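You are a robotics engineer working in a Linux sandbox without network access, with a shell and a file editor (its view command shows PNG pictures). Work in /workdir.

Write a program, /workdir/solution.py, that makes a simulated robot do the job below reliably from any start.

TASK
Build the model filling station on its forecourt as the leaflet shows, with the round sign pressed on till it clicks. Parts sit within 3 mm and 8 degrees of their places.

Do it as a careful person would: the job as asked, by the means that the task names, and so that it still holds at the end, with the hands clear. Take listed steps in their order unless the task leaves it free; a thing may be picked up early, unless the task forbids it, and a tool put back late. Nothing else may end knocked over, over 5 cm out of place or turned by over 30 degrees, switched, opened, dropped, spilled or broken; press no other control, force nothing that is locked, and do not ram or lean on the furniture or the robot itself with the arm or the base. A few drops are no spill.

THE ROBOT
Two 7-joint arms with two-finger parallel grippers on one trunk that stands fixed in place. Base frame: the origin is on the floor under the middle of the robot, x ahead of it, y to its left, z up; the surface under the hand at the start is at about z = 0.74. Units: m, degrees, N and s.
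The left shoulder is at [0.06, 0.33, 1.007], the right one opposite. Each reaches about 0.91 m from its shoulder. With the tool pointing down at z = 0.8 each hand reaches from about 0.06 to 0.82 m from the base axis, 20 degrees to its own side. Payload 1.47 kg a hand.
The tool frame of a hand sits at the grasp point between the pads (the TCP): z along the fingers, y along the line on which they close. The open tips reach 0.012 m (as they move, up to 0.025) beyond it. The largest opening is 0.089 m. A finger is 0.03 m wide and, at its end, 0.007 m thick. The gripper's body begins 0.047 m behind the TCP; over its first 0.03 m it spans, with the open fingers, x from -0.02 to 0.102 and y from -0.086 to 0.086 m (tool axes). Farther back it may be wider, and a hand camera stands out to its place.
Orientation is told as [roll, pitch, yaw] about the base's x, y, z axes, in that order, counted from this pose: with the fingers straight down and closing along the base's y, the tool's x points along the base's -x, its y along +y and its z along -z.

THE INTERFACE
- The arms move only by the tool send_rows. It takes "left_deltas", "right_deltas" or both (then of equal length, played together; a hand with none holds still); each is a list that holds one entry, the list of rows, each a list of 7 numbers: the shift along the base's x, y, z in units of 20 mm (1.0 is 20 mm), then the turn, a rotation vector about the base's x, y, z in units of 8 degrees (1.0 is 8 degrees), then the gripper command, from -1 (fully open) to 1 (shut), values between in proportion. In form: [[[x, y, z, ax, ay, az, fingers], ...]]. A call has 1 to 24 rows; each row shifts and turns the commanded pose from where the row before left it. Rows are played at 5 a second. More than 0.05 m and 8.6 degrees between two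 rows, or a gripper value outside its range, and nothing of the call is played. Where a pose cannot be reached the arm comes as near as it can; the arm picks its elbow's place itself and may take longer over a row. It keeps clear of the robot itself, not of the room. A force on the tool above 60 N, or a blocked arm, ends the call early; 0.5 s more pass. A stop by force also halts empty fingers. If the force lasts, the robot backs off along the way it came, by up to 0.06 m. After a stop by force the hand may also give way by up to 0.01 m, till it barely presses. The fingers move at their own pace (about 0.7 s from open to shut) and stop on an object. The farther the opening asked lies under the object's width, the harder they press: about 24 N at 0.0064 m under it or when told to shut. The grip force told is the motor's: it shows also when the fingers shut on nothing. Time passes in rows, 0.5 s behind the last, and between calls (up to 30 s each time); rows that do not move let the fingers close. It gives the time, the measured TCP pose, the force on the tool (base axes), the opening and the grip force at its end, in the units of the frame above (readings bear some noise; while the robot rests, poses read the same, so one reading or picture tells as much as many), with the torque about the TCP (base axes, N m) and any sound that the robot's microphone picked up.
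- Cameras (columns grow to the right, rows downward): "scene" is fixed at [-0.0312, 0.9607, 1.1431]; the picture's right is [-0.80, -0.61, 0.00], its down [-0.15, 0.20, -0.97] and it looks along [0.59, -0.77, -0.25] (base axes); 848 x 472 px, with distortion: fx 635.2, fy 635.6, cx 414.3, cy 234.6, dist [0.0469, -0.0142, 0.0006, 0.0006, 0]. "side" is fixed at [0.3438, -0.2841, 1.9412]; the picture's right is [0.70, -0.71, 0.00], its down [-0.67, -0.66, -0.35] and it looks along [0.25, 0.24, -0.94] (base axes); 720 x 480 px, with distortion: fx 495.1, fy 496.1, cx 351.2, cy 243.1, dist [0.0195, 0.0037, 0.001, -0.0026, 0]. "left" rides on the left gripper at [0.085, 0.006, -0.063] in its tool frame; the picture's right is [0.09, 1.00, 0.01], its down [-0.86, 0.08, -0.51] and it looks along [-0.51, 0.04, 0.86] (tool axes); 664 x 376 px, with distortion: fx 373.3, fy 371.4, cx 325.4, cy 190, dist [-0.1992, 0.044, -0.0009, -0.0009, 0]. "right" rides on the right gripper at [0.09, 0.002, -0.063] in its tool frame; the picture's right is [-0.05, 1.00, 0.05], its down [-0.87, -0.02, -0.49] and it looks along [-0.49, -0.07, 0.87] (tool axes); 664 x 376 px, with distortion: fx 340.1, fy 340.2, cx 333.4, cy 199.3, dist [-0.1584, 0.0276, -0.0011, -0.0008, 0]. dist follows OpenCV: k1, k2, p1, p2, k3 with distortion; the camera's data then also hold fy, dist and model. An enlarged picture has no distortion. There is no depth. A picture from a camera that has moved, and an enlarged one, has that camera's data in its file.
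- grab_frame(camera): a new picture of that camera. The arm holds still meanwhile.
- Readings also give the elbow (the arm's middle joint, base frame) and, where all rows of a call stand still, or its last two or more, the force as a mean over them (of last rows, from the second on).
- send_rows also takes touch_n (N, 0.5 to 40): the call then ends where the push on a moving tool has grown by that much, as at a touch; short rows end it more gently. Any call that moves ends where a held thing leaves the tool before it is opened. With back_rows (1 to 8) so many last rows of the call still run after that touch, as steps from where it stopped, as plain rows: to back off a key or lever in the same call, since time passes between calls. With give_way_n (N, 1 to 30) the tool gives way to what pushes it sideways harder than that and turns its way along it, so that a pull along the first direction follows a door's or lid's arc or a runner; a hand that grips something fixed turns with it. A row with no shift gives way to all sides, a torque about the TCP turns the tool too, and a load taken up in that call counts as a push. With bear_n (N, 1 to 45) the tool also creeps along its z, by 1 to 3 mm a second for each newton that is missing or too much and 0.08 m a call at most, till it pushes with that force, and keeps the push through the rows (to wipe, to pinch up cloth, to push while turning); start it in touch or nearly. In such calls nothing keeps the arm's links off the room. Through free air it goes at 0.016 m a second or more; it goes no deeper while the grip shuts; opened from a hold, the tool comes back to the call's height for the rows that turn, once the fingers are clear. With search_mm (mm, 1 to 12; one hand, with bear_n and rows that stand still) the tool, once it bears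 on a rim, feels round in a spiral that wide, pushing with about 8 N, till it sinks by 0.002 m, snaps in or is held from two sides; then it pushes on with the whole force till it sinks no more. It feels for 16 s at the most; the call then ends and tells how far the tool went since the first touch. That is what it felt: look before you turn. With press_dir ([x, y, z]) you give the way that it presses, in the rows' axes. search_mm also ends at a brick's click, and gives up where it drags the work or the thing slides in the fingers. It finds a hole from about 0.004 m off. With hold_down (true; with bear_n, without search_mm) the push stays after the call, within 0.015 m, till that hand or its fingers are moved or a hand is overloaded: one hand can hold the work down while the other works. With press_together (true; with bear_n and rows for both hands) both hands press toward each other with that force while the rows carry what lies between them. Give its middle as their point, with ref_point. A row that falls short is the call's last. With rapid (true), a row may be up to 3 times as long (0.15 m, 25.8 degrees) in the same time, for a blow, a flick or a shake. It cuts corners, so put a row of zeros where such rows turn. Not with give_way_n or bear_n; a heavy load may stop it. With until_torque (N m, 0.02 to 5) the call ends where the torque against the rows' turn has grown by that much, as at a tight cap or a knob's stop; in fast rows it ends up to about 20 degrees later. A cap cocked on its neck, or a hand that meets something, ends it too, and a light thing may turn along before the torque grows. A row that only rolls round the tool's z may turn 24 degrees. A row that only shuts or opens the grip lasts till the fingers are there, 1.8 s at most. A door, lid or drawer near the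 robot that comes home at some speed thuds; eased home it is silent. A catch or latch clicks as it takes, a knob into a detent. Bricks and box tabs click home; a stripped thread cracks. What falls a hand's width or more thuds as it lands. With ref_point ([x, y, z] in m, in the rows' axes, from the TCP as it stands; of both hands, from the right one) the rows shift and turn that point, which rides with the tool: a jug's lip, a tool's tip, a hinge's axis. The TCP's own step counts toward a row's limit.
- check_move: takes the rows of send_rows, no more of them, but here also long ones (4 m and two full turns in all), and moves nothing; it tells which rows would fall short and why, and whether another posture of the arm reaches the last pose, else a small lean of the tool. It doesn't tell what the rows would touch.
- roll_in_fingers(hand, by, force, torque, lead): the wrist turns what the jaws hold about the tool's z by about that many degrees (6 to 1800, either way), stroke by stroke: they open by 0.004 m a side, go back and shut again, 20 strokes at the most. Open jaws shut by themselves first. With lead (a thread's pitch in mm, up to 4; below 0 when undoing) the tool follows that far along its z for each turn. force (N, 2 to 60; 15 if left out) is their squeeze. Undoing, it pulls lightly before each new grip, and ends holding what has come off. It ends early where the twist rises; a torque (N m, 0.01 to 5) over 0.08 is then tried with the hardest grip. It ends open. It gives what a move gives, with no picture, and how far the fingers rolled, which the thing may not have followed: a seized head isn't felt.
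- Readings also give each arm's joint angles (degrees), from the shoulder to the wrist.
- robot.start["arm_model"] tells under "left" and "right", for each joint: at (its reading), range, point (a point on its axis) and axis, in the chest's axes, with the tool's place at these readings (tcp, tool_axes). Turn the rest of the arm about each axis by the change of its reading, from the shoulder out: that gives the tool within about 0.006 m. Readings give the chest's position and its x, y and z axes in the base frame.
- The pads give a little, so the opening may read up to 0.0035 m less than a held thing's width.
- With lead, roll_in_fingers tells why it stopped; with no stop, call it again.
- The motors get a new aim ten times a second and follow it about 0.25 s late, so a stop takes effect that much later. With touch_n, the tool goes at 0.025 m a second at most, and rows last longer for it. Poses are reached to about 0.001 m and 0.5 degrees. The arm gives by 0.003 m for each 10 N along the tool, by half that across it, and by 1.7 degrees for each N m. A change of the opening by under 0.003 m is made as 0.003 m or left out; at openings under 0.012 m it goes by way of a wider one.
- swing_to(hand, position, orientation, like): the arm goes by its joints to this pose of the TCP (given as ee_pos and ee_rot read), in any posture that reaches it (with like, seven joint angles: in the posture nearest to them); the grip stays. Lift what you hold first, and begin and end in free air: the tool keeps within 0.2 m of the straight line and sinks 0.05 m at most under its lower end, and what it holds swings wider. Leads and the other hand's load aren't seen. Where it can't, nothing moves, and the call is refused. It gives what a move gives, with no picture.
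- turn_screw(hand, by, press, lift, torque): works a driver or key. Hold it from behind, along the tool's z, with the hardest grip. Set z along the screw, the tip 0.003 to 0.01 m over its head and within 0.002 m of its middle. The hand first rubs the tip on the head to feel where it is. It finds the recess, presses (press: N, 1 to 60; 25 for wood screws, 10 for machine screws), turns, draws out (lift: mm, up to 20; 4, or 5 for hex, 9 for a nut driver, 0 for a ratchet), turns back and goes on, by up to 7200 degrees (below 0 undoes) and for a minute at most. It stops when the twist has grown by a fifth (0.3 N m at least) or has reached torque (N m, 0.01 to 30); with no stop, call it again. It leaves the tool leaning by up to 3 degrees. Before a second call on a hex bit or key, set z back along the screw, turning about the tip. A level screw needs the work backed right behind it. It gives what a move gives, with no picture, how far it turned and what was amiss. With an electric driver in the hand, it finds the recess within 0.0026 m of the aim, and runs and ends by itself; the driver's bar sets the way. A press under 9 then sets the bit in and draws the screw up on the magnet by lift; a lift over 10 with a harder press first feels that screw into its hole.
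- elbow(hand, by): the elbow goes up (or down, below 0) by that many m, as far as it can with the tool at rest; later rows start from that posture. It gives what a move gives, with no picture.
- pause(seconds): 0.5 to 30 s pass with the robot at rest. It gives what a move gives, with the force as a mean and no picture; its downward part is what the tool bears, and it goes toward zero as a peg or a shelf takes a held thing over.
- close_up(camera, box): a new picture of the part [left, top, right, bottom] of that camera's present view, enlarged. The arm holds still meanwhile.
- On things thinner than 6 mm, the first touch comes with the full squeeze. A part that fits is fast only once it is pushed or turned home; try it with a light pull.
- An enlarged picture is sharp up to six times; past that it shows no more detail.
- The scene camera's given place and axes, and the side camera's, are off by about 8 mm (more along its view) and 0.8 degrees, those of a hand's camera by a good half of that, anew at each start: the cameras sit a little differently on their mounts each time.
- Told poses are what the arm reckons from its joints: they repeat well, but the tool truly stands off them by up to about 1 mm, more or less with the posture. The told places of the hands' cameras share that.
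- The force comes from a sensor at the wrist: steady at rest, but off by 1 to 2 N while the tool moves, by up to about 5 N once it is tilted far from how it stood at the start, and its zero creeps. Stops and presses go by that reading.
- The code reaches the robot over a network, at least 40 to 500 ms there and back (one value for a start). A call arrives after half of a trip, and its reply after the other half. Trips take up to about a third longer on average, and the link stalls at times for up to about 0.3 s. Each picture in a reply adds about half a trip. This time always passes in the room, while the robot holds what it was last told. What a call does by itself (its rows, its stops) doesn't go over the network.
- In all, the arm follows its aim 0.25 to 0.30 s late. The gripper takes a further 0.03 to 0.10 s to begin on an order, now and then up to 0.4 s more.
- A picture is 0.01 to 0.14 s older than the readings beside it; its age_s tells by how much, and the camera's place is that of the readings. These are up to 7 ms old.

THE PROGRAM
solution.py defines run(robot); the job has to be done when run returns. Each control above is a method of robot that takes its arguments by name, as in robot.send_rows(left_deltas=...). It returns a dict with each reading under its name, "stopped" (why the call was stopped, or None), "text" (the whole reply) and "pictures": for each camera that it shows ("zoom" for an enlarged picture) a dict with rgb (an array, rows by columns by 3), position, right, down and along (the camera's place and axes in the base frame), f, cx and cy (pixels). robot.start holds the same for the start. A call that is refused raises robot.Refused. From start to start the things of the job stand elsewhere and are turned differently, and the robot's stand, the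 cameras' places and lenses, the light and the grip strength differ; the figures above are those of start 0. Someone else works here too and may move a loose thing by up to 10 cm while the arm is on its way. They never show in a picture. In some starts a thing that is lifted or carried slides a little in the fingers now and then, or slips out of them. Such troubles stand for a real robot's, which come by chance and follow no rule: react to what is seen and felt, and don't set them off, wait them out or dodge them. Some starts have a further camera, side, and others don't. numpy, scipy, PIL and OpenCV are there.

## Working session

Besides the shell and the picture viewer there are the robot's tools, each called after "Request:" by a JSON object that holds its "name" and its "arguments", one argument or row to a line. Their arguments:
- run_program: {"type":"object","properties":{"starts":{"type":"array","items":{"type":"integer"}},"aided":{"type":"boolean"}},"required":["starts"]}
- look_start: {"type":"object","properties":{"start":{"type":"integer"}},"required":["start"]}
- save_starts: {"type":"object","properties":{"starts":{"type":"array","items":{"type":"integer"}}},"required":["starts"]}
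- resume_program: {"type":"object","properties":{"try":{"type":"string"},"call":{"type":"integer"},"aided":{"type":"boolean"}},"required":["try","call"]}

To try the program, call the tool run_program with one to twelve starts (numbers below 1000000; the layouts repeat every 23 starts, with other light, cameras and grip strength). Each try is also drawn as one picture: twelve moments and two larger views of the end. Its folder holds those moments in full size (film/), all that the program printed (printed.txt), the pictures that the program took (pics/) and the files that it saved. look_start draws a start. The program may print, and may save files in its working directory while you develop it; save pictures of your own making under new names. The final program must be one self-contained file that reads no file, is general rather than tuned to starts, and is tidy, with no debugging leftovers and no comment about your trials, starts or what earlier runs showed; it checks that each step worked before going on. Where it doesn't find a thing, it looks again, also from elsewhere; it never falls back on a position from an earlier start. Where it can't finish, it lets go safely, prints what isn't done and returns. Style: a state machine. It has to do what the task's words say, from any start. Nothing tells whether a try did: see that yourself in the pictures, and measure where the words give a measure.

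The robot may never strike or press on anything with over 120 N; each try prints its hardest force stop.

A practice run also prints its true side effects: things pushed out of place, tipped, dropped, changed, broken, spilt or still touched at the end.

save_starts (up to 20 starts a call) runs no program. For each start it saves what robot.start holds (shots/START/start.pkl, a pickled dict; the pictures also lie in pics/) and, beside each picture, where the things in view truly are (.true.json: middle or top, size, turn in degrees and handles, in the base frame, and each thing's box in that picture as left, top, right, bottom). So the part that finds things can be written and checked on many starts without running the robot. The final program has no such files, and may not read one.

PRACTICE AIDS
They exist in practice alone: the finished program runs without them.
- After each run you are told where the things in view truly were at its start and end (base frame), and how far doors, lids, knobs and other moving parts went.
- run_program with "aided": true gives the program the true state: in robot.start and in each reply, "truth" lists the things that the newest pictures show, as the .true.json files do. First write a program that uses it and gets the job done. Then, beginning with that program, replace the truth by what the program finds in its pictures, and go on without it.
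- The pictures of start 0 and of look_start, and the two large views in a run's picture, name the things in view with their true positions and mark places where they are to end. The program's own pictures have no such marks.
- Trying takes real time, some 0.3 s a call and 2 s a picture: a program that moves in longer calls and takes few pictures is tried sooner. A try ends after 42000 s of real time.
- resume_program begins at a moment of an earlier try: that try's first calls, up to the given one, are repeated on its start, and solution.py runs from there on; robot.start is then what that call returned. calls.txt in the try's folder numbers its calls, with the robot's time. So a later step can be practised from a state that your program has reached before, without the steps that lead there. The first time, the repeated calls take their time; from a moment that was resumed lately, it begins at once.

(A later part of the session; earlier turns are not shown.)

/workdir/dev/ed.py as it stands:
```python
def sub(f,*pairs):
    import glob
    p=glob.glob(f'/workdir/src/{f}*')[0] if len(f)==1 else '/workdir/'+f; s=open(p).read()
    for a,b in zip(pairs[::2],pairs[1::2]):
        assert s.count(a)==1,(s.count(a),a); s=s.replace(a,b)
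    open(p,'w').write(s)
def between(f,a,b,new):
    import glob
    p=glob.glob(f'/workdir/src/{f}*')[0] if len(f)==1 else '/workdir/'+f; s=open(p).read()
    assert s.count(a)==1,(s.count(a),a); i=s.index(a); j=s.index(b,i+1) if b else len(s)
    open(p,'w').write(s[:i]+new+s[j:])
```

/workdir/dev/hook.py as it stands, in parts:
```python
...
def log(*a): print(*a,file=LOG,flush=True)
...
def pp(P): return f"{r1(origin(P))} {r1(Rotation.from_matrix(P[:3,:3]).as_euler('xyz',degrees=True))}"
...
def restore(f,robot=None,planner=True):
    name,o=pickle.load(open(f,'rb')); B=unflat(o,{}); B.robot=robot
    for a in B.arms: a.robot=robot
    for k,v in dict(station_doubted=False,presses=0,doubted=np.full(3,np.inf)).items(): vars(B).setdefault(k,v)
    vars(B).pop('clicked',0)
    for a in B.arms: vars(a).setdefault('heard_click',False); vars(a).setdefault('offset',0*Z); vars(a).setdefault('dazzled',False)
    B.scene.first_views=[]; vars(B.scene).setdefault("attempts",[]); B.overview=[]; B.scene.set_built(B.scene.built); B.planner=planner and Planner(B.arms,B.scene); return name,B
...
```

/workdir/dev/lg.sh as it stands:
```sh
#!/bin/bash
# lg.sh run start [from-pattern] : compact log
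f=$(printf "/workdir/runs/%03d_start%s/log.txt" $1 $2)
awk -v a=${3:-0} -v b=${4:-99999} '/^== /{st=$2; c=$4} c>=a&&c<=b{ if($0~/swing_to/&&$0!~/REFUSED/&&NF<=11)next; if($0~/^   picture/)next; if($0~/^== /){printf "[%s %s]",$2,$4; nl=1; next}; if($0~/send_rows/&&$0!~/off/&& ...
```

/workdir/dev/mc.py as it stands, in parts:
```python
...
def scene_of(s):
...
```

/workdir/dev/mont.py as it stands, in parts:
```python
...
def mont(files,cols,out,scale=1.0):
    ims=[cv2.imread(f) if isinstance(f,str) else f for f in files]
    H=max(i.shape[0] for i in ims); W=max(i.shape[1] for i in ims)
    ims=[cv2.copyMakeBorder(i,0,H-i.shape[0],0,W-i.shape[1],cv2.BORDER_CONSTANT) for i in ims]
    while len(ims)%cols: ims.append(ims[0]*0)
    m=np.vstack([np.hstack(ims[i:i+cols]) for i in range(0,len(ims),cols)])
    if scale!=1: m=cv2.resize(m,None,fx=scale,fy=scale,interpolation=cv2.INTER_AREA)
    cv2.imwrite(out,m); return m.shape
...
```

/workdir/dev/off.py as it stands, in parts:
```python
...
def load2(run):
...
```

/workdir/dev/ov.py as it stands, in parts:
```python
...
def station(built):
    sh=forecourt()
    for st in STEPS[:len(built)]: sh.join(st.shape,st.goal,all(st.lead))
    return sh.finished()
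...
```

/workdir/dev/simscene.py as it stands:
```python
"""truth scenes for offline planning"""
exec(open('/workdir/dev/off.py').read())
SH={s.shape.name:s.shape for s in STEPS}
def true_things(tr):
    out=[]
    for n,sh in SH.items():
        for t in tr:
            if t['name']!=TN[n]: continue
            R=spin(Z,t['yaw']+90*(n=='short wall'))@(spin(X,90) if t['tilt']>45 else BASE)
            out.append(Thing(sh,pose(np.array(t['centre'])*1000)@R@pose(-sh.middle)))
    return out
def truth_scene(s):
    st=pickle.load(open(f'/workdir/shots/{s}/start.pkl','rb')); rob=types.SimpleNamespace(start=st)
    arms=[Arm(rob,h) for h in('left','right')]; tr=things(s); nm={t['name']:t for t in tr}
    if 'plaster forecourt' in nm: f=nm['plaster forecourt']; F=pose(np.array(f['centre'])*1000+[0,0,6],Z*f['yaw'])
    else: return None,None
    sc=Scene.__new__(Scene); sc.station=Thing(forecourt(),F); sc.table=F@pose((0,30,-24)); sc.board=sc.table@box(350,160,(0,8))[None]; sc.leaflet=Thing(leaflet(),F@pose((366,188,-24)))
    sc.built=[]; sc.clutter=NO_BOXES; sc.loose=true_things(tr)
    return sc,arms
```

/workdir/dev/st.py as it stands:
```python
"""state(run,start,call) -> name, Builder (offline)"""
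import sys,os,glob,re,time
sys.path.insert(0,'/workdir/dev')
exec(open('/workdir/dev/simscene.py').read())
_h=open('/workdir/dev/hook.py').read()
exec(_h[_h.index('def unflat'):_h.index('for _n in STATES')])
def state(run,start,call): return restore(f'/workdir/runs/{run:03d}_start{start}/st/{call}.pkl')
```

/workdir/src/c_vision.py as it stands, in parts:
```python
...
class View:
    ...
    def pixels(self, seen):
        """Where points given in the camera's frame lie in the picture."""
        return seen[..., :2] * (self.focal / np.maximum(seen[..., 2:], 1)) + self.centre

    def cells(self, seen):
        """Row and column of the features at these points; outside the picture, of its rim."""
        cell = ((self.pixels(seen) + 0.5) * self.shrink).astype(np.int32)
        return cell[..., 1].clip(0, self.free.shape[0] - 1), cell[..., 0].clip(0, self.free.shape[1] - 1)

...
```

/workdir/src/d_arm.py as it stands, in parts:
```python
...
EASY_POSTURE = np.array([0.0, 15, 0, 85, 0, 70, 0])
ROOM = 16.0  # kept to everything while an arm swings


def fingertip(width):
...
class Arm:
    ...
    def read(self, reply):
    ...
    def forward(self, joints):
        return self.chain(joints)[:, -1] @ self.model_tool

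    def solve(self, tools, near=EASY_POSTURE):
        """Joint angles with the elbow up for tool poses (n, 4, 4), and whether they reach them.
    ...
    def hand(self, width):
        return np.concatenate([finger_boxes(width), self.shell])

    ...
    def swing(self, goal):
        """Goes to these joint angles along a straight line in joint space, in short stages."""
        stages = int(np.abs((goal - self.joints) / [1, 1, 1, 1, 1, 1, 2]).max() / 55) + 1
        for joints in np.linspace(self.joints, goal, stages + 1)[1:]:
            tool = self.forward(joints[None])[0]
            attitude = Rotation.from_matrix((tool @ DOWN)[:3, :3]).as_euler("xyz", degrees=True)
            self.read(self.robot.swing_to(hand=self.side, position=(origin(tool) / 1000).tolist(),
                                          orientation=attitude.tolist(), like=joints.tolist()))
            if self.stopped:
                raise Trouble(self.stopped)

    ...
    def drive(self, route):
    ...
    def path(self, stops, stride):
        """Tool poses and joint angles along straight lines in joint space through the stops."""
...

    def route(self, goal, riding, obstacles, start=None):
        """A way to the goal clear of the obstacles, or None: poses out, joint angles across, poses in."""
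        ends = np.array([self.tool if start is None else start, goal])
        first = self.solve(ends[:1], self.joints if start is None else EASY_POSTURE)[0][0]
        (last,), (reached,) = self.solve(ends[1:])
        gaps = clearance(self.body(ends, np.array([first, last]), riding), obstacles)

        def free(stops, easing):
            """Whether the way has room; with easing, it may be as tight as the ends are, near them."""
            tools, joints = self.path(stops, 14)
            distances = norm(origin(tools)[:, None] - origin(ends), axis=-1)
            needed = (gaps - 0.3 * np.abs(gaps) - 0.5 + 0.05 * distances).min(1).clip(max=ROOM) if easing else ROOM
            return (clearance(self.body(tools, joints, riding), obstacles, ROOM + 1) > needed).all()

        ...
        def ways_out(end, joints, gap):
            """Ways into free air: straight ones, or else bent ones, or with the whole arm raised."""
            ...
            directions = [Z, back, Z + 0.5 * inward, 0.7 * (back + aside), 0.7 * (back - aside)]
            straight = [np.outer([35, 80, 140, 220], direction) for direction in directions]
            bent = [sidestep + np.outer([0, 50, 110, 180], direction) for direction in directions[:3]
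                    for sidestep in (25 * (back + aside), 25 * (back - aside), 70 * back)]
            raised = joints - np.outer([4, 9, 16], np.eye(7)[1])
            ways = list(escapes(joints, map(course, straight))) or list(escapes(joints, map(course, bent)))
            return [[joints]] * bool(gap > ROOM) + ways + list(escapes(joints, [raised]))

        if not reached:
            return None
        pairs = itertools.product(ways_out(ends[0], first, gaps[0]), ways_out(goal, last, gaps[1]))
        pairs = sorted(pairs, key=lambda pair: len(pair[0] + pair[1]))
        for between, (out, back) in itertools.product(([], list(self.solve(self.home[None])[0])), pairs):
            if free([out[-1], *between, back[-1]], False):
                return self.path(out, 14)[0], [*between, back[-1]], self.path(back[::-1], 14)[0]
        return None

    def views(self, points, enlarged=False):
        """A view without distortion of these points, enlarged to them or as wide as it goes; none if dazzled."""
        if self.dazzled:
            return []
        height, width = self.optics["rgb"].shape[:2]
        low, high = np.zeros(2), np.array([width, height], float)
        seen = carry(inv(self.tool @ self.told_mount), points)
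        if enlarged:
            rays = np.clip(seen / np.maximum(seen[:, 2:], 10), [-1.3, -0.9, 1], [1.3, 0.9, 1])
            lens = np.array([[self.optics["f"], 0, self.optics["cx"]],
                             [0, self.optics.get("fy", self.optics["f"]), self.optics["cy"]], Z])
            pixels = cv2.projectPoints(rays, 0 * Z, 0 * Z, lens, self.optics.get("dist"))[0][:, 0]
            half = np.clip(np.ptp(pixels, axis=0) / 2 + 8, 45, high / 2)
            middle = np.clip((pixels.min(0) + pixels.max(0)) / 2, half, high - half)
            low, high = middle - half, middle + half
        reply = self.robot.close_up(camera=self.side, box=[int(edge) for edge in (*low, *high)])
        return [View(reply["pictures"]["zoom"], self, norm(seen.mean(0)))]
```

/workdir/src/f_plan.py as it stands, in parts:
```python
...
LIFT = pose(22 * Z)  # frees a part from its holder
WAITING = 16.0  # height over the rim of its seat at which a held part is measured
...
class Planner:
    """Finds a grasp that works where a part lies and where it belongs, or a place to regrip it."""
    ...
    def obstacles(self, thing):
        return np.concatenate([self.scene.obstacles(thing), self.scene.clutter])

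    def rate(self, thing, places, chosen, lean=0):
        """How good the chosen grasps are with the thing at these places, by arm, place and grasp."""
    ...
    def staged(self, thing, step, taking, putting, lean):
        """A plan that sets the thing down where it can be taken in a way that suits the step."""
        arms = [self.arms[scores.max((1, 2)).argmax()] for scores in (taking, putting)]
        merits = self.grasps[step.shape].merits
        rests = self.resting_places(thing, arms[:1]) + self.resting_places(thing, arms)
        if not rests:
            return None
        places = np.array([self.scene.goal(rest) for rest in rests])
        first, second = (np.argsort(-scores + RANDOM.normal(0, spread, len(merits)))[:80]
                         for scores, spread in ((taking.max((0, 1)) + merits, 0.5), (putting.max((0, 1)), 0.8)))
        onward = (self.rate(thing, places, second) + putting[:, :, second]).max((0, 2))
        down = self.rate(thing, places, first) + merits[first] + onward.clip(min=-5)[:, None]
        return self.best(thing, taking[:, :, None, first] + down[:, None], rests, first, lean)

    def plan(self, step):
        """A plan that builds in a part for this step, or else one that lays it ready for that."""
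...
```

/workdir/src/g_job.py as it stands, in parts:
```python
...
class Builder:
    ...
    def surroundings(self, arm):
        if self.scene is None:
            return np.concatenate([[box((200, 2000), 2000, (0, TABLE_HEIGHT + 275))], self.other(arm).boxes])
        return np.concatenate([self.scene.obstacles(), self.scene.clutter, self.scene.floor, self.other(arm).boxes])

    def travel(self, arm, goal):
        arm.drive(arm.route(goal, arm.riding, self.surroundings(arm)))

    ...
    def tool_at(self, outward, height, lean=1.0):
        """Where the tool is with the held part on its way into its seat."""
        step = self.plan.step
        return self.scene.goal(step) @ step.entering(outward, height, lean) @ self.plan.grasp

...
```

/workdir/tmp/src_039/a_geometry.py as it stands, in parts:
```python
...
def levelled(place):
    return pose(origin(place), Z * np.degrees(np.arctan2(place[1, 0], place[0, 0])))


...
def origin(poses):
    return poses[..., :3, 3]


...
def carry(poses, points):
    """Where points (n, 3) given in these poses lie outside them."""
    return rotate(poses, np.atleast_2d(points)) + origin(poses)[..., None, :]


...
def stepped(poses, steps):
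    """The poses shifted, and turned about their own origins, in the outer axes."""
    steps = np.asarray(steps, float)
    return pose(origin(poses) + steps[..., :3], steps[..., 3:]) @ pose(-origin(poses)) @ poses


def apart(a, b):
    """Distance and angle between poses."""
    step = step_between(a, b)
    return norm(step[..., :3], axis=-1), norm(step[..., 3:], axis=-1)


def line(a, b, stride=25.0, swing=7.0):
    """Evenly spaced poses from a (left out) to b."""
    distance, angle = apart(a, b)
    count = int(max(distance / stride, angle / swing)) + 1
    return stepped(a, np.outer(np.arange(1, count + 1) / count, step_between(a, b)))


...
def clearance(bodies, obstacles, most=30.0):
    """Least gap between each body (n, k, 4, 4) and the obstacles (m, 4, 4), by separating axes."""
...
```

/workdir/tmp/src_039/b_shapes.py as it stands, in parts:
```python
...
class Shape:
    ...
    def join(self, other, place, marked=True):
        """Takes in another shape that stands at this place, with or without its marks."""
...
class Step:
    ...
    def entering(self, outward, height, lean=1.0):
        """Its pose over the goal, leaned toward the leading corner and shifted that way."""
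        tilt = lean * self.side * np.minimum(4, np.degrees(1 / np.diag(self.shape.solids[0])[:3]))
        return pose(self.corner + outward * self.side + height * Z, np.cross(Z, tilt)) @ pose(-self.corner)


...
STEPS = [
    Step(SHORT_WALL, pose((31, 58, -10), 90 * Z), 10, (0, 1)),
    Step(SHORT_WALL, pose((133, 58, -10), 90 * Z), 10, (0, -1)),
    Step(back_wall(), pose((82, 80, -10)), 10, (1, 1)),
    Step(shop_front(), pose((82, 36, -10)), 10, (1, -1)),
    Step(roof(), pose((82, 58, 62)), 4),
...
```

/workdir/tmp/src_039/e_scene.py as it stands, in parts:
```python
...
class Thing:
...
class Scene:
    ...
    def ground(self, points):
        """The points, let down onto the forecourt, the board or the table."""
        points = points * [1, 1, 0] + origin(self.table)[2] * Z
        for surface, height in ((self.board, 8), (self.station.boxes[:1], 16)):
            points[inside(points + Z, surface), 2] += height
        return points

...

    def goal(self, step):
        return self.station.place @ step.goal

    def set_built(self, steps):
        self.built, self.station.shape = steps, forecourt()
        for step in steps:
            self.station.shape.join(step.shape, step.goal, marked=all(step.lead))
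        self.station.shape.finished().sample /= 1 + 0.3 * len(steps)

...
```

```bash
cd /workdir && export OMP_NUM_THREADS=1 && ls runs/044_start1015/st | sort -n | tr '\n' ' ' | cut -c250-520; cat > tmp/e7.py <<'E'
exec(open('/workdir/dev/st.py').read())
for c in (607,670):
    n,B=restore(f'/workdir/runs/044_start1015/st/{c}.pkl',planner=False); p=B.plan; a=p.arm
    goal=B.tool_at(10,p.step.depth+WAITING)
    out,across,back=a.route(goal,a.riding,B.surroundings(a))
    mid=lambda T: carry(T@inv(p.grasp),p.step.shape.middle)[...,0,:].round()
    print(n,pp(p.thing.place),a.joints); print('out',mid(out[[0,-1]]),len(out)); j0=a.solve(out[-1:],a.joints)[0][0]
    print('across',np.round([j0,*across])); print(mid(a.path(np.array([j0,*across]),60)[0])[::2].T); print('back',mid(back[[0,-1]]),len(back))
E
python3 tmp/e7.py; ls runs/044_start1015/film
```

```text
pkl 374.pkl 377.pkl 384.pkl 393.pkl 397.pkl 412.pkl 421.pkl 430.pkl 433.pkl 450.pkl 458.pkl 468.pkl 470.pkl 484.pkl 494.pkl 505.pkl 509.pkl 527.pkl 536.pkl 546.pkl 550.pkl 563.pkl 580.pkl 587.pkl 593.pkl 599.pkl 607.pkl 608.pkl 612.pkl 652.pkl 662.pkl 670.pkl 672.pkl 675
bring [415.2 372.8 742.4] [ 0.3 -0.  53.9] [ 27.    4.1   6.2 160.7 -84.2  60.7 162.3]
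out [[ 415.  373.  782.]
 [ 305.  373. 1002.]] 24
across [[  69.  -58.    0.  166.  -50.  107.  122.]
 [ -10.   19.    0.  127.   69.   68. -144.]]
[[ 305.  291.  275.  259.  242.  226.  211.  199.  189.  184.  182.  186.  195.  210.  230.  254.  283.  316.  352.  389.  427.  465.  502.]
 [ 373.  372.  368.  361.  351.  338.  322.  302.  281.  257.  231.  206.  180.  157.  136.  119.  106.   98.   96.  101.  111.  129.  152.]
 [1002.  982.  963.  945.  928.  913.  899.  888.  878.  870.  865.  861.  859.  858.  857.  857.  857.  856.  855.  852.  848.  841.  833.]]
back [[519. 166. 828.]
 [579. 123. 800.]] 8
bring [386.  366.3 742.9] [ 0.1  0.  56.3] [ 41.    2.7  -2.1 162.1 -76.2  62.5 162.9]
out [[ 386.  367.  783.]
 [ 386.  367. 1003.]] 19
across [[  46.  -40.    0.  158.  -58.   86.  119.]
 [ -10.   19.    0.  128.   69.   68. -144.]]
[[ 386.  372.  357.  341.  325.  310.  297.  286.  278.  274.  274.  280.  290.  305.  324.  348.  375.  404.  436.  469.  502.]
 [ 367.  368.  366.  361.  352.  339.  323.  304.  283.  261.  237.  214.  192.  173.  156.  144.  136.  133.  135.  144.  158.]
 [1003.  976.  950.  926.  904.  885.  868.  853.  842.  833.  827.  824.  822.  822.  823.  825.  827.  829.  830.  830.  829.]]
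back [[519. 167. 828.]
 [579. 124. 800.]] 8
00_0s.png
01_51s.png
02_105s.png
03_195s.png
04_300s.png
05_464s.png
06_713s.png
07_890s.png
08_1101s.png
09_1358s.png
10_1701s.png
11_2001s.png
```

View /workdir/runs/044_start1015/film.png

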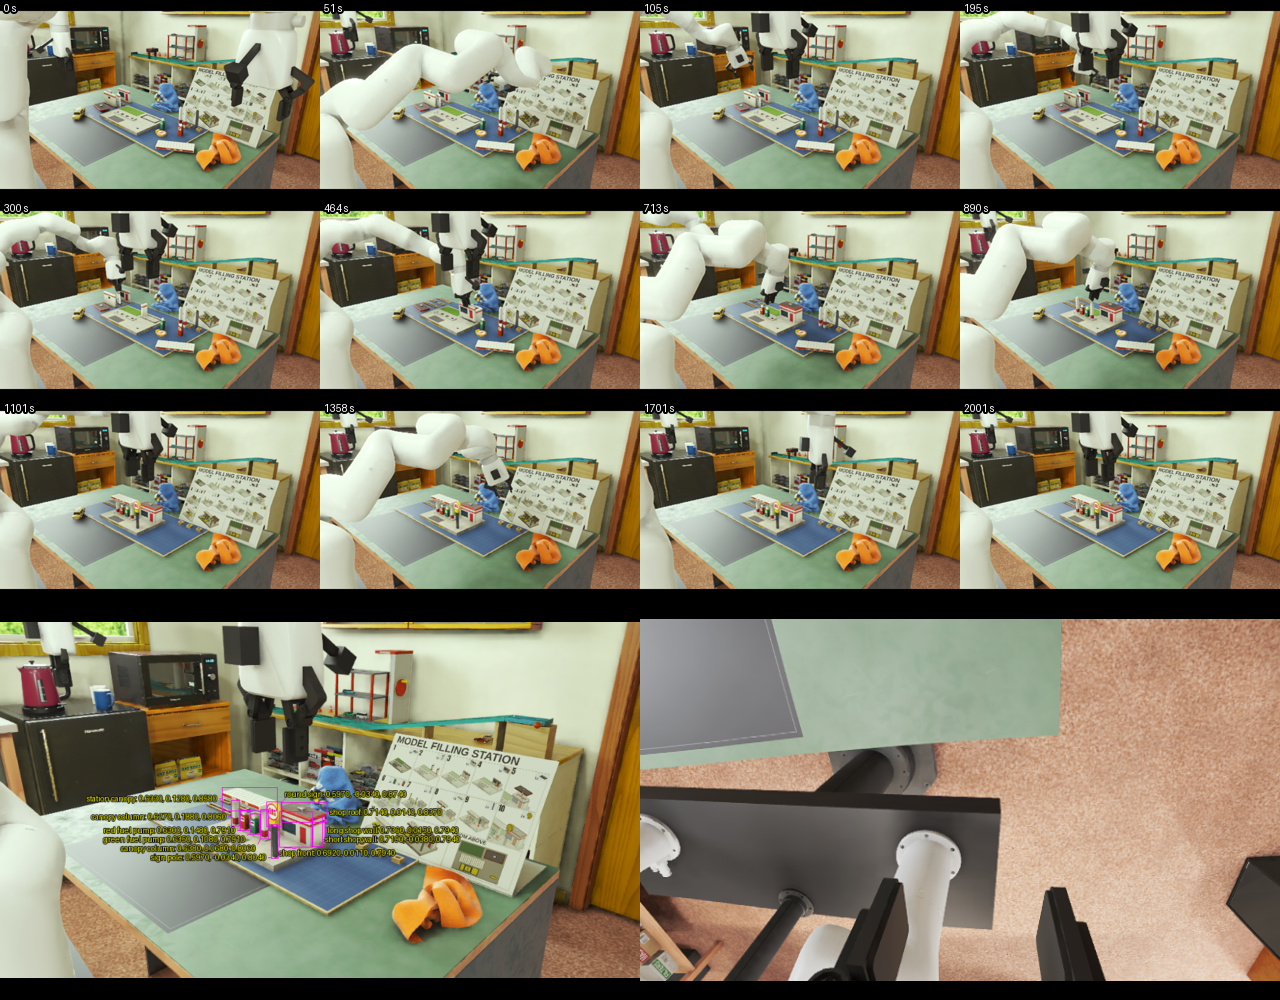

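```bash
cd /workdir && export OMP_NUM_THREADS=1 && cat > tmp/e8.py <<'E'
exec(open('/workdir/dev/st.py').read())
ims=[]
for run in ('044_start1015','044_start1016','044_start1014','043_start2342'):
    V,S,tr,calls,start=load2(run)
    f=sorted(glob.glob(f'/workdir/runs/{run}/st/*.pkl'),key=lambda f:int(os.path.basename(f)[:-4]))[2]
    n,B=restore(f,planner=False); T=B.scene.table
    xs=np.arange(-800,800,2.); ys=np.arange(550,-550,-2.)
    P=np.stack([*np.meshgrid(xs,ys),np.zeros((len(ys),len(xs)))],-1).reshape(-1,3); W=carry(T,P)
    out=np.zeros((len(ys),len(xs),3),np.uint8)
    for i in [i for i,s in enumerate(S) if s['tag']=='survey'][:12]+[3,1,2,0]:
        v=V[i]; seen=carry(inv(v.camera),W); px=np.float32(v.pixels(seen)).reshape(len(ys),len(xs),2)
        ok=((v.free[v.cells(seen)]>0)&(seen[:,2]>50)).reshape(out.shape[:2]); out[ok]=cv2.remap(v.rgb,px,None,cv2.INTER_LINEAR)[ok]
    out=out[...,::-1].copy()
    for x in range(-700,800,100):
        for y in range(-500,600,100): cv2.circle(out,((x+800)//2,(550-y)//2),2 if x or y else 5,(0,0,255),-1)
    for a in B.arms:
        s=carry(inv(T),a.shoulder)[0]; print(run,s.round(),end=' ')
    ims.append(out)
mont(ims,2,'/workdir/tmp/m.png',1.0)
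E
python3 tmp/e8.py
```

```text
044_start1015 [-293. -594.  265.] 044_start1015 [ 365. -654.  265.] 044_start1016 [190. 668. 274.] 044_start1016 [-453.  517.  274.] 044_start1014 [-240. -662.  264.] 044_start1014 [ 413. -570.  264.] 043_start2342 [275. 657. 274.] 043_start2342 [-381.  580.  274.] 
```

View /workdir/tmp/m.png

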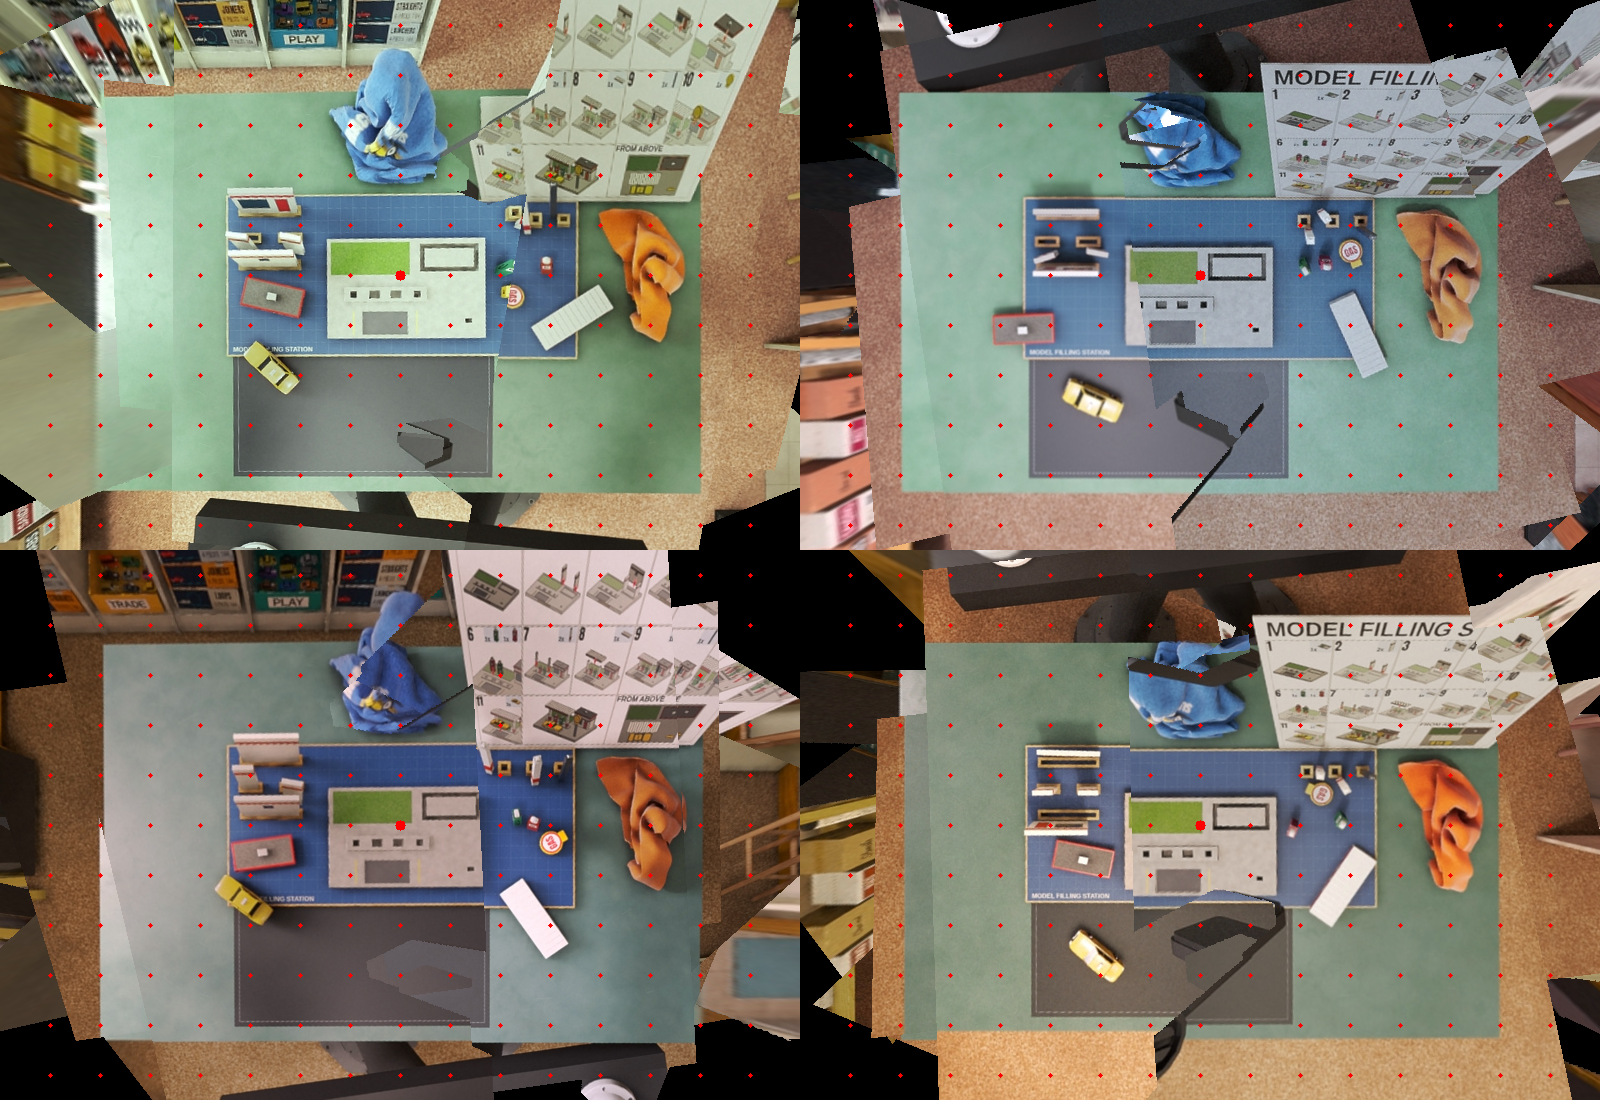

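```bash
cd /workdir && export OMP_NUM_THREADS=1 && cat > tmp/ed1.py <<'E'
import sys; sys.path.insert(0,'/workdir/dev')
from ed import *
sub('d','''    def route(self, goal, riding, obstacles, start=None):
        """A way to the goal clear of the obstacles, or None: poses out, joint angles across, poses in."""
''','''    def beeline(self, a, b):
        """Stops between two postures that keep the tool near the straight line."""
        tools = self.forward(np.linspace(a, b, int(np.abs((b - a) / STAGE).max() * 2) + 2))
        tools[:, :3, 3] = np.linspace(origin(tools[0]), origin(tools[-1]), len(tools))
        stops, reached = self.solve(tools)
        return list(stops[1:-1][reached[1:-1]])

    def route(self, goal, riding, obstacles, start=None, peril=None):
        """A way to the goal clear of the obstacles, or None: poses out, joint angles across, poses in.

        Given the peril of losing a load at any place, it seeks a straight way with little of it.
        """
''','''        pairs = itertools.product(ways_out(ends[0], first, gaps[0]), ways_out(goal, last, gaps[1]))
        pairs = sorted(pairs, key=lambda pair: len(pair[0] + pair[1]))
        for between, (out, back) in itertools.product(([], list(self.solve(self.home[None])[0])), pairs):
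            if free(''','''        pairs = itertools.product(ways_out(ends[0], first, gaps[0]), ways_out(goal, last, gaps[1]))
        pairs = sorted(pairs, key=lambda pair: cost(pair[0] + pair[1]))
        home = list(self.solve(self.home[None])[0])
        crossings = [self.beeline] * bool(peril) + [lambda *_: [], lambda *_: home]
        for crossing, (out, back) in itertools.product(crossings, pairs):
            between = crossing(out[-1], back[-1])
            if free(''','''        if not reached:
            return None
        pairs''','''        def cost(stops):
            return peril(origin(self.forward(np.array(stops)))).sum() if peril else len(stops)

        if not reached:
            return None
        pairs''',
'''int(np.abs((goal - self.joints) / [1, 1, 1, 1, 1, 1, 2]).max() / 55) + 1''','''int(np.abs((goal - self.joints) / STAGE).max()) + 1''',
'''ROOM = 16.0  # kept to everything while an arm swings
''','''ROOM = 16.0  # kept to everything while an arm swings
STAGE = np.array([55.0, 55, 55, 55, 55, 55, 110])  # how far each joint may go in one swing
''')
sub('e','''    def goal(self, step):''','''    def peril(self, points):
        """How bad it is to lose a part at these points: by the fall, and by the distance from open ground."""
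        points = carry(inv(self.table), points)
        return points[:, 2] + 2 * norm(points[:, :2] - points[:, :2].clip((-380, -200), (300, 110)), axis=1)

    def goal(self, step):''')
sub('g','''        arm.drive(arm.route(goal, arm.riding, self.surroundings(arm)))''','''        arm.drive(arm.route(goal, arm.riding, self.surroundings(arm), peril=self.scene.peril if len(arm.load) else None))''')
E
python3 tmp/ed1.py; cat > tmp/e9.py <<'E'
import sys; A=sys.argv[1:]
exec(open('/workdir/dev/st.py').read())
for run in A:
  L=open(f'/workdir/runs/{run}/log.txt').read(); out_=[]
  for c in re.findall(r'== bring call (\d+)',L):
    n,B=restore(f'/workdir/runs/{run}/st/{c}.pkl',planner=False); p=B.plan; a=p.arm
    if not len(a.load): continue
    goal=B.tool_at(10,p.step.depth+WAITING); o=p.step.shape.name[:4]
    for peril in (None,B.scene.peril):
        t0=time.time(); r=a.route(goal,a.riding,B.surroundings(a),peril=peril); dt=time.time()-t0
        if r is None: o+=' none'; continue
        out,across,back=r; j0=a.solve(out[-1:],a.joints)[0][0]
        P=origin(a.path(np.array([j0,*across]),30)[0]); pe=B.scene.peril(P); h=P[:,2]-origin(B.scene.table)[2]
        o+=f" {h.max():.0f}+{((pe-h)/2).max():.0f}"
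    out_.append(o+(f' {dt:.0f}s' if dt>4 else ''))
  print(run,'|'.join(out_),flush=True)
E
python3 tmp/e9.py 044_start1015 044_start1016 044_start1012 043_start2342 039_start66 039_start68
```

```text
044_start1015 shor 195+0 195+0|shor 258+0 258+0|long 323+0 229+0|shop 270+13 215+13|roof 170+0 170+0|red  291+0 127+20|gree 165+0 138+0|colu 269+0 254+0|colu 273+0 180+0|cano 240+51 215+51|pole 164+5 142+0|sign 236+0 191+0|taxi 278+266 198+73|taxi 279+175 141+101
044_start1016 shor 143+0 131+0|shor 199+0 198+16|long 245+15 245+15|shop 184+0 184+0|shop 202+11 229+0|shop 302+12 216+0|shop 302+11 216+0|roof 165+0 155+0|red  189+0 189+0|red  137+0 125+0|gree 199+0 199+0|colu 230+0 238+0|colu 222+56 249+26|colu 201+0 201+0|cano 237+2 237+2|cano 235+9 190+0|pole 188+21 166+4|sign 385+0 181+0|taxi 104+14 104+14
044_start1012 shor 179+0 179+0|shor 234+0 234+0|long 172+0 172+0|shop 244+15 158+15|roof 163+0 161+0|red  160+0 136+0|gree 234+0 117+0|gree 94+0 94+0|gree 167+0 126+0|gree 160+0 116+0|colu 240+0 240+0|colu 299+0 205+0|cano 238+0 183+0|pole 167+9 148+3|sign 241+0 173+0|taxi 87+25 77+25|taxi 130+0 104+0
043_start2342 shor 188+0 130+0|shor 235+0 224+0|long 245+31 185+31|shop 225+0 236+0|roof 214+0 184+0|red  222+0 222+0|gree 166+0 199+0|colu 236+9 224+35|colu 271+0 258+0|cano 241+1 241+0|cano 156+0 180+0|pole 176+23 162+0|sign 201+37 175+0|taxi 88+40 69+40|taxi 88+0 77+0|taxi 137+0 112+0
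039_start66 shor 190+0 190+0|shor 131+0 218+0|long 246+16 154+16|long 126+11 126+0|long 127+9 127+9|shop 249+0 189+0|roof 168+0 168+0|red  137+0 135+0|gree 135+0 135+0|colu 221+0 241+0|colu 259+16 259+16|cano 191+50 191+31|pole 161+0 143+0|sign 246+25 204+0|taxi 194+0 274+0|taxi 417+86 284+0
039_start68 shor 143+0 132+0|shor 190+0 188+0|long 226+18 226+15|shop 155+0 130+0|roof 166+0 155+0|red  133+0 133+0|gree 134+0 117+0|colu 224+6 206+5|colu 154+0 154+0|cano 195+3 212+3|pole 191+19 172+0|sign 91+49 81+49|sign 240+13 161+13|taxi 94+20 80+20|taxi 93+0 79+0|taxi 102+0 102+0
```

```bash
cd /workdir && export OMP_NUM_THREADS=1 && cat > tmp/ed1.py <<'E'
import sys; sys.path.insert(0,'/workdir/dev')
from ed import *
between('d','        def cost(stops):','    def views(self','''        def perils(stops):
            return peril(origin(self.forward(np.array(stops)))) if peril else np.ones(len(stops))

        def first_free(crossing):
            for out, back in pairs:
                across = [out[-1], *crossing(out[-1], back[-1]), back[-1]]
                if free(across, False):
                    return [(out, across, back[::-1])]
            return []

        if not reached:
            return None
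        pairs = itertools.product(ways_out(ends[0], first, gaps[0]), ways_out(goal, last, gaps[1]))
        pairs = sorted(pairs, key=lambda pair: perils(pair[0] + pair[1]).sum())
        ways = first_free(lambda *_: []) + (first_free(self.beeline) if peril else [])
        home = self.solve(self.home[None])[0]
        ways = ways or first_free(lambda *_: home)
        if not ways:
            return None
        out, across, back = min(ways, key=lambda way: np.mean(perils(self.path(way[1], 40)[1]) ** 3))
        return self.path(out, 14)[0], across[1:], self.path(back, 14)[0]

''')
sub('d','it seeks a straight way with little of it','it seeks a way with little of it')
sub('f','''        down = self.rate(thing, places, first)''','''        onward -= apart(places, self.scene.goal(step))[1] / 120
        down = self.rate(thing, places, first)''')
E
python3 tmp/ed1.py; cat > tmp/e10.py <<'E'
import sys; A0=sys.argv[1:]; __name__='x'
exec(open('/workdir/dev/mc.py').read())
R=np.random.default_rng(1)
for s in map(int,A0):
    sc,arms=scene_of(s); P=Planner(arms,sc); step=STEPS[-1]; sc.set_built(STEPS[:-1]); th0=[t for t in sc.loose if t.shape is step.shape][0]; o=[]
    for k in range(5):
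        pl=stepped(th0.place,np.r_[R.uniform(-70,70,2),0,0,0,R.uniform(-30,30)]*(k>0)); pl=levelled(pl); pl[2,3]=sc.ground(carry(pl,step.shape.corners))[:,2].max()
        if clearance((pl@step.shape.solids)[None],sc.station.boxes)[0]<2: continue
        th=Thing(step.shape,pl); sc.loose=[th]; x=''
        for k in range(4):
            try: p=P.plan(step)
            except Trouble: x+='FAIL'; break
            a=p.arm; goal=sc.goal(p.step)@p.step.entering(10,p.step.depth+WAITING)@p.held
            r=a.route(goal,np.concatenate([a.hand(p.width),inv(p.held)@step.shape.solids]),np.concatenate([P.obstacles(th),sc.floor]),start=LIFT@p.take,peril=sc.peril)
            out,across,back=r; j0=a.solve(out[-1:])[0][0]
            Q=origin(a.path(np.array([j0,*across]),30)[0]); pe=sc.peril(Q); h=Q[:,2]-origin(sc.table)[2]
            x+=f" {h.max():.0f}+{((pe-h)/2).max():.0f}"
            if p.step is step: break
            th.place=sc.goal(p.step)
        o.append(x)
    print(s,' |'.join(o),flush=True)
E
timeout 570 python3 tmp/e10.py 2303 2310 2313 2316 2320 2301
```

```text
2303  147+21 | 205+0 | 205+0 | 197+83 | 163+11
2310  145+0 | 145+0 | 90+0 103+0 | 83+0 103+0 | 78+0 103+0
2313  103+0 | 103+0 | 103+0 | 103+0 | 103+0
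2316  145+0 | 145+0 | 77+0 103+0 | 91+0 103+0 | 141+0
2320  88+0 89+0 | 92+0 103+0 | 77+0 103+0 | 83+0 103+0 | 80+0 103+0
2301  77+0 103+0 | 77+0 103+0 | 103+0 | 207+0 | 77+0 103+0
```

```bash
cd /workdir && export OMP_NUM_THREADS=1 && grep "offsets\|cal \[" runs/044_start1012/log.txt | cut -c1-150; dev/lg.sh 44 1012 280 470 | sed 's/stopped in row/STOP/; s/(left hand.*//; s/(right hand.*//; s/{bear_n: 3,give_way_n: 2}/slide/; s/{touch_n: [0-9.]*}//' | cut -c1-110 | grep  "PLAN\|locate\|slide\|recon\|missed\|r [789]  \|l [789]  " | awk '/locate (red|green)/{n++; if(n>2)next} /recon|PLAN|slide/{n=0} {print}'
```

```text
   offsets [-0.1, -0.7, 0.1]
   cal ['[-2.0, 0.6, -2.7] [-0.3, 0.5, 0.2]', '[-0.6, 0.5, -7.1] [0.0, 0.5, 0.0]'] [625.8, -4.0, 763.4] [0.0, 0.0, -85.8] leaflet [364.5, 192.3, -24.0
   offsets [-0.0, -0.7, -0.0]
   cal ['[-1.4, 1.5, -3.0] [-0.2, 0.4, 0.1]', '[-0.4, 0.6, -6.9] [0.0, 0.4, 0.0]'] [625.7, -4.0, 763.6] [0.0, 0.0, -85.8] leaflet [364.5, 191.2, -24.0
[approach 286] locate red pump [69] 0.28 [0.1,-0.2,-0.0] [0.0,0.1,-0.3]
 PLAN red pump right w14.0 tilt 0/0 [-0.0,0.0,49.0] [180.0,0.0,0.0] 
[approach 296] locate red pump [73] 0.73 [-0.0,-0.3,0.1] [-0.1,-0.1,-0.2]
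[aim 311] locate forecourt [74] 0.98 [0.2,0.3,-0.3] [-0.0,0.0,-0.2]
 locate forecourt [75] 0.80 [-0.1,-0.0,0.1] [-0.0,0.1,-0.1]
 locate red pump [74,75] 0.59 [0.2,0.7,0.2] [0.6,1.4,-0.1]
 reconcile [0.0,0.0,-0.0] [0.0,0.0,-0.0] [-0.0,0.0,0.0] [0.0,0.0,-0.0]
 #316 r 8  off [1.5,1.3,10.8] [3.8,-3.8,0.2] F [0.5,-0.1,0.3] w 14.0  
 #317 r 9  off [1.3,1.3,6.7] [3.8,-3.8,0.3] F [0.3,-0.2,0.7] w 14.0 STOP 9 
 #318 r 13 slide off [1.0,1.2,6.5] [3.9,-4.0,0.2] F [2.7,0.6,3.3] w 14.0  
 #319 r 13 slide off [0.6,-0.7,6.8] [3.9,-3.9,0.3] F [1.5,0.9,2.8] w 14.0  
 #320 r 13 slide off [0.3,-1.0,7.0] [4.1,-3.9,0.2] F [1.5,2.4,2.5] w 14.0  
[missed 320] #321 r 6  off [-0.5,-1.7,23.7] [4.1,-3.8,0.2] F [0.1,-0.3,0.0] w 14.0  
[retry 322][aim 322] locate forecourt [76] 0.98 [-0.2,0.2,0.2] [0.0,0.0,0.0]
 locate forecourt [77] 0.82 [-0.4,-0.2,0.2] [0.0,0.1,0.1]
 locate red pump [76,77] 0.46 [-0.8,-1.3,-0.2] [-1.0,-1.7,0.0]
 locate red pump [76,77] 0.46 [-0.8,-1.3,-0.2] [-1.0,-1.8,0.0]
 reconcile [0.0,0.0,0.0] [0.0,0.0,-0.0] [-0.0,-0.0,0.0] [-0.1,-0.0,-0.0]
 #327 r 8  off [2.1,1.5,10.2] [3.9,-4.2,-0.1] F [0.1,-0.4,0.1] w 14.0  
 #329 r 8  off [1.5,1.3,6.1] [4.0,-4.2,0.0] F [0.1,-1.1,2.1] w 14.0  
 #330 r 13 slide off [-0.1,0.7,2.6] [3.9,-4.2,-0.1] F [0.2,0.3,0.2] w 14.0  
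[seat 331] #332 r 7  off [-0.8,0.3,-0.1] [0.2,-0.1,-0.0] F [0.3,-0.3,0.8] w 14.0 STOP 7 
[check 334] locate forecourt [78] 0.92 [-0.1,0.0,-0.1] [-0.0,0.0,0.0]
 locate forecourt [79] 0.81 [-0.4,-0.2,0.1] [0.0,0.1,0.1]
 locate red pump [78,79] 0.84 [0.2,-0.2,-0.0] [-0.2,0.2,-0.2]
 locate red pump [78,79] 0.82 [0.2,-1.1,1.5] [-0.1,0.4,-0.3]
 PLAN green pump right w14.0 tilt 0/0 [-0.0,0.0,49.0] [180.0,0.0,180.0] 
[approach 343] locate green pump [83] 0.48 [0.3,-0.2,0.1] [0.1,-0.0,0.9]
[aim 356] locate forecourt [84] 0.88 [0.0,-0.3,-0.1] [-0.0,0.0,0.1]
 locate forecourt [85] 0.83 [0.2,-0.4,0.1] [0.1,0.1,0.1]
 locate green pump [84,85] 0.36 [0.7,0.6,-0.8] [1.0,-0.9,0.1]
 reconcile [0.0,-0.0,-0.0] [-0.0,0.0,-0.0] [0.0,0.0,-0.1] [0.1,-0.0,-0.0]
[bring 360][aim 363] locate forecourt [86] 0.88 [-0.0,-0.1,0.1] [0.0,-0.0,0.0]
 locate forecourt [87] 0.83 [0.2,-0.1,-0.1] [0.1,0.1,0.1]
 locate green pump [86,87] 0.49 [-0.4,-0.2,0.2] [0.2,-0.7,-0.0]
 locate green pump [86,87] 0.49 [-0.2,-0.2,0.2] [0.3,-1.0,-0.0]
 reconcile [0.0,-0.0,0.0] [0.0,0.0,0.0] [-0.0,-0.0,-0.0] [0.0,-0.0,0.0]
 #369 r 7  off [2.8,-1.8,10.8] [4.0,3.9,-0.1] F [0.7,0.5,0.1] w 14.0 STOP 5 
 #370 r 9  off [2.8,-1.8,10.8] [4.0,3.9,-0.1] F [0.6,0.5,-0.2] w 14.0 STOP 3 
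 #371 r 13 slide off [1.7,-0.7,10.2] [4.2,3.9,-0.1] F [1.0,1.2,2.6] w 14.0  
 #372 r 13 slide off [1.4,-0.6,10.1] [4.4,3.9,-0.2] F [1.1,2.6,2.1] w 14.0  
 #373 r 13 slide off [1.5,-0.8,10.2] [4.4,4.1,-0.2] F [0.1,1.8,3.5] w 14.0  
[missed 373] #374 r 5  off [1.4,-2.7,21.2] [3.9,4.3,-0.2] F [0.3,0.1,-0.7] w 14.0  
[retry 375][aim 375] locate forecourt [88] 0.88 [-0.2,0.1,-0.0] [0.0,-0.0,0.0]
 locate forecourt [89] 0.83 [-0.2,-0.1,-0.3] [0.1,0.1,0.1]
 locate green pump [88,89] 0.47 [0.3,-0.1,-0.3] [-0.0,0.1,-0.1]
 locate green pump [88,89] 0.46 [0.6,-0.0,-0.4] [-0.0,-0.5,-0.1]
 reconcile [-0.0,0.0,-0.0] [0.0,-0.0,-0.0] [0.0,0.0,-0.0] [-0.0,0.0,-0.0]
 #380 r 8  off [3.8,-3.5,11.2] [3.8,4.0,-0.0] F [0.5,-0.0,0.3] w 14.0 STOP 4 
 #381 r 9  off [4.0,-3.5,11.2] [3.8,4.0,-0.0] F [0.5,0.5,0.0] w 14.0 STOP 3 
 #382 r 13 slide off [2.6,-1.8,11.2] [3.8,3.9,-0.0] F [1.6,-0.9,3.2] w 14.0  
 #383 r 13 slide off [1.0,-1.9,11.1] [3.9,3.9,-0.0] F [1.8,-0.3,3.4] w 14.0  
 #384 r 13 slide off [1.0,-2.1,11.1] [4.1,4.3,-0.1] F [-0.1,0.1,2.9] w 14.0  
[missed 384] #385 r 5  off [1.7,-1.7,23.0] [4.0,4.2,-0.1] F [0.4,0.4,-0.7] w 14.0  
[retry 386][aim 386] locate forecourt [90] 0.88 [0.1,-0.1,-0.0] [0.0,-0.0,-0.0]
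 locate forecourt [91] 0.83 [0.3,-0.1,-0.1] [0.1,0.1,0.1]
 locate green pump [90,91] 0.45 [-0.1,0.1,0.6] [-0.1,0.8,-0.2]
 locate green pump [90,91] 0.46 [-0.2,0.1,0.7] [-0.1,0.8,-0.2]
 reconcile [-0.0,-0.0,-0.0] [0.0,-0.0,-0.0] [0.0,0.0,-0.0] [-0.0,0.0,-0.0]
 #391 r 8  off [-3.2,2.3,10.5] [3.7,4.0,-0.2] F [0.7,0.2,-0.5] w 14.0  
 #396 r 8  off [-2.6,3.1,9.7] [3.8,4.1,-0.2] F [0.3,0.4,0.1] w 14.0 STOP 5 
 #397 r 13 slide off [-0.3,0.4,4.9] [4.2,4.2,-0.2] F [-0.1,1.5,3.4] w 14.0  
 #398 r 13 slide off [-0.2,0.3,4.9] [4.3,4.3,-0.2] F [-1.6,3.2,1.4] w 14.0  
 #399 r 13 slide off [-0.1,0.2,4.9] [4.1,4.3,-0.2] F [-1.5,1.6,3.1] w 14.0  
[seat 400] #401 r 8  off [0.3,-0.3,4.3] [0.4,0.1,0.4] F [-1.6,1.7,0.1] w 14.0 STOP 4 
[missed 402] #403 r 7  off [2.1,-1.5,19.1] [-0.8,-0.5,0.5] F [0.5,0.1,-0.6] w 14.0  
[aim 408] locate green pump [92,93] 0.49 [-0.7,-0.8,0.5] [-1.3,0.3,-0.1]
 locate green pump [92,93] 0.40 [-2.3,-0.8,1.1] [-1.4,3.3,-0.0]
 reconcile [-0.1,-0.2,0.2] [-0.4,0.1,0.2]
[lower 412] #413 r 8  off [-0.6,0.0,3.1] [-0.1,0.2,-0.2] F [0.3,0.1,-0.5] w 14.0  
 PLAN green pump right w14.0 tilt 10/10 [1.6,0.0,48.8] [180.0,-10.0,180.0] 
[approach 429] locate green pump [97] 0.61 [-0.2,0.1,-0.0] [0.0,0.2,-0.8]
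[aim 443] locate forecourt [98] 0.90 [-1.4,-1.3,0.1] [-0.0,0.0,0.1]
 locate forecourt [99] 0.85 [-1.4,-1.8,-0.2] [0.0,0.1,0.2]
 locate green pump [98,99] 0.45 [0.6,-0.8,-0.2] [-0.6,-1.1,-0.2]
 reconcile [-0.0,-0.0,0.0] [-0.0,0.0,0.0] [0.0,-0.0,-0.0] [-0.0,-0.0,-0.0]
 #449 r 8  off [-0.3,1.3,9.9] [3.9,4.0,0.2] F [0.6,0.2,-1.2] w 14.0  
 #454 r 8  off [-1.1,1.8,7.9] [4.0,4.0,0.1] F [0.2,0.2,-0.7] w 14.0 STOP 7 
 #455 r 13 slide off [-0.6,1.4,7.9] [4.3,4.1,0.2] F [0.5,-0.1,3.8] w 14.0  
 #456 r 13 slide off [0.0,-0.0,0.3] [4.3,4.1,0.2] F [-0.1,2.0,2.9] w 14.0  
[check 460] locate forecourt [100] 0.84 [0.1,-0.2,-0.2] [-0.0,0.0,0.0]
 locate forecourt [101] 0.85 [-0.2,-0.6,-0.4] [0.0,0.1,0.1]
 locate green pump [100,101] 0.45 [0.1,0.1,-0.0] [-0.0,0.2,-0.2]
 locate green pump [100,101] 0.45 [0.0,0.1,0.0] [-0.3,0.3,-0.5]
 PLAN column right w12.0 tilt 10/10 [0.0,-14.1,90.7] [-180.0,-10.0,90.0] 
```

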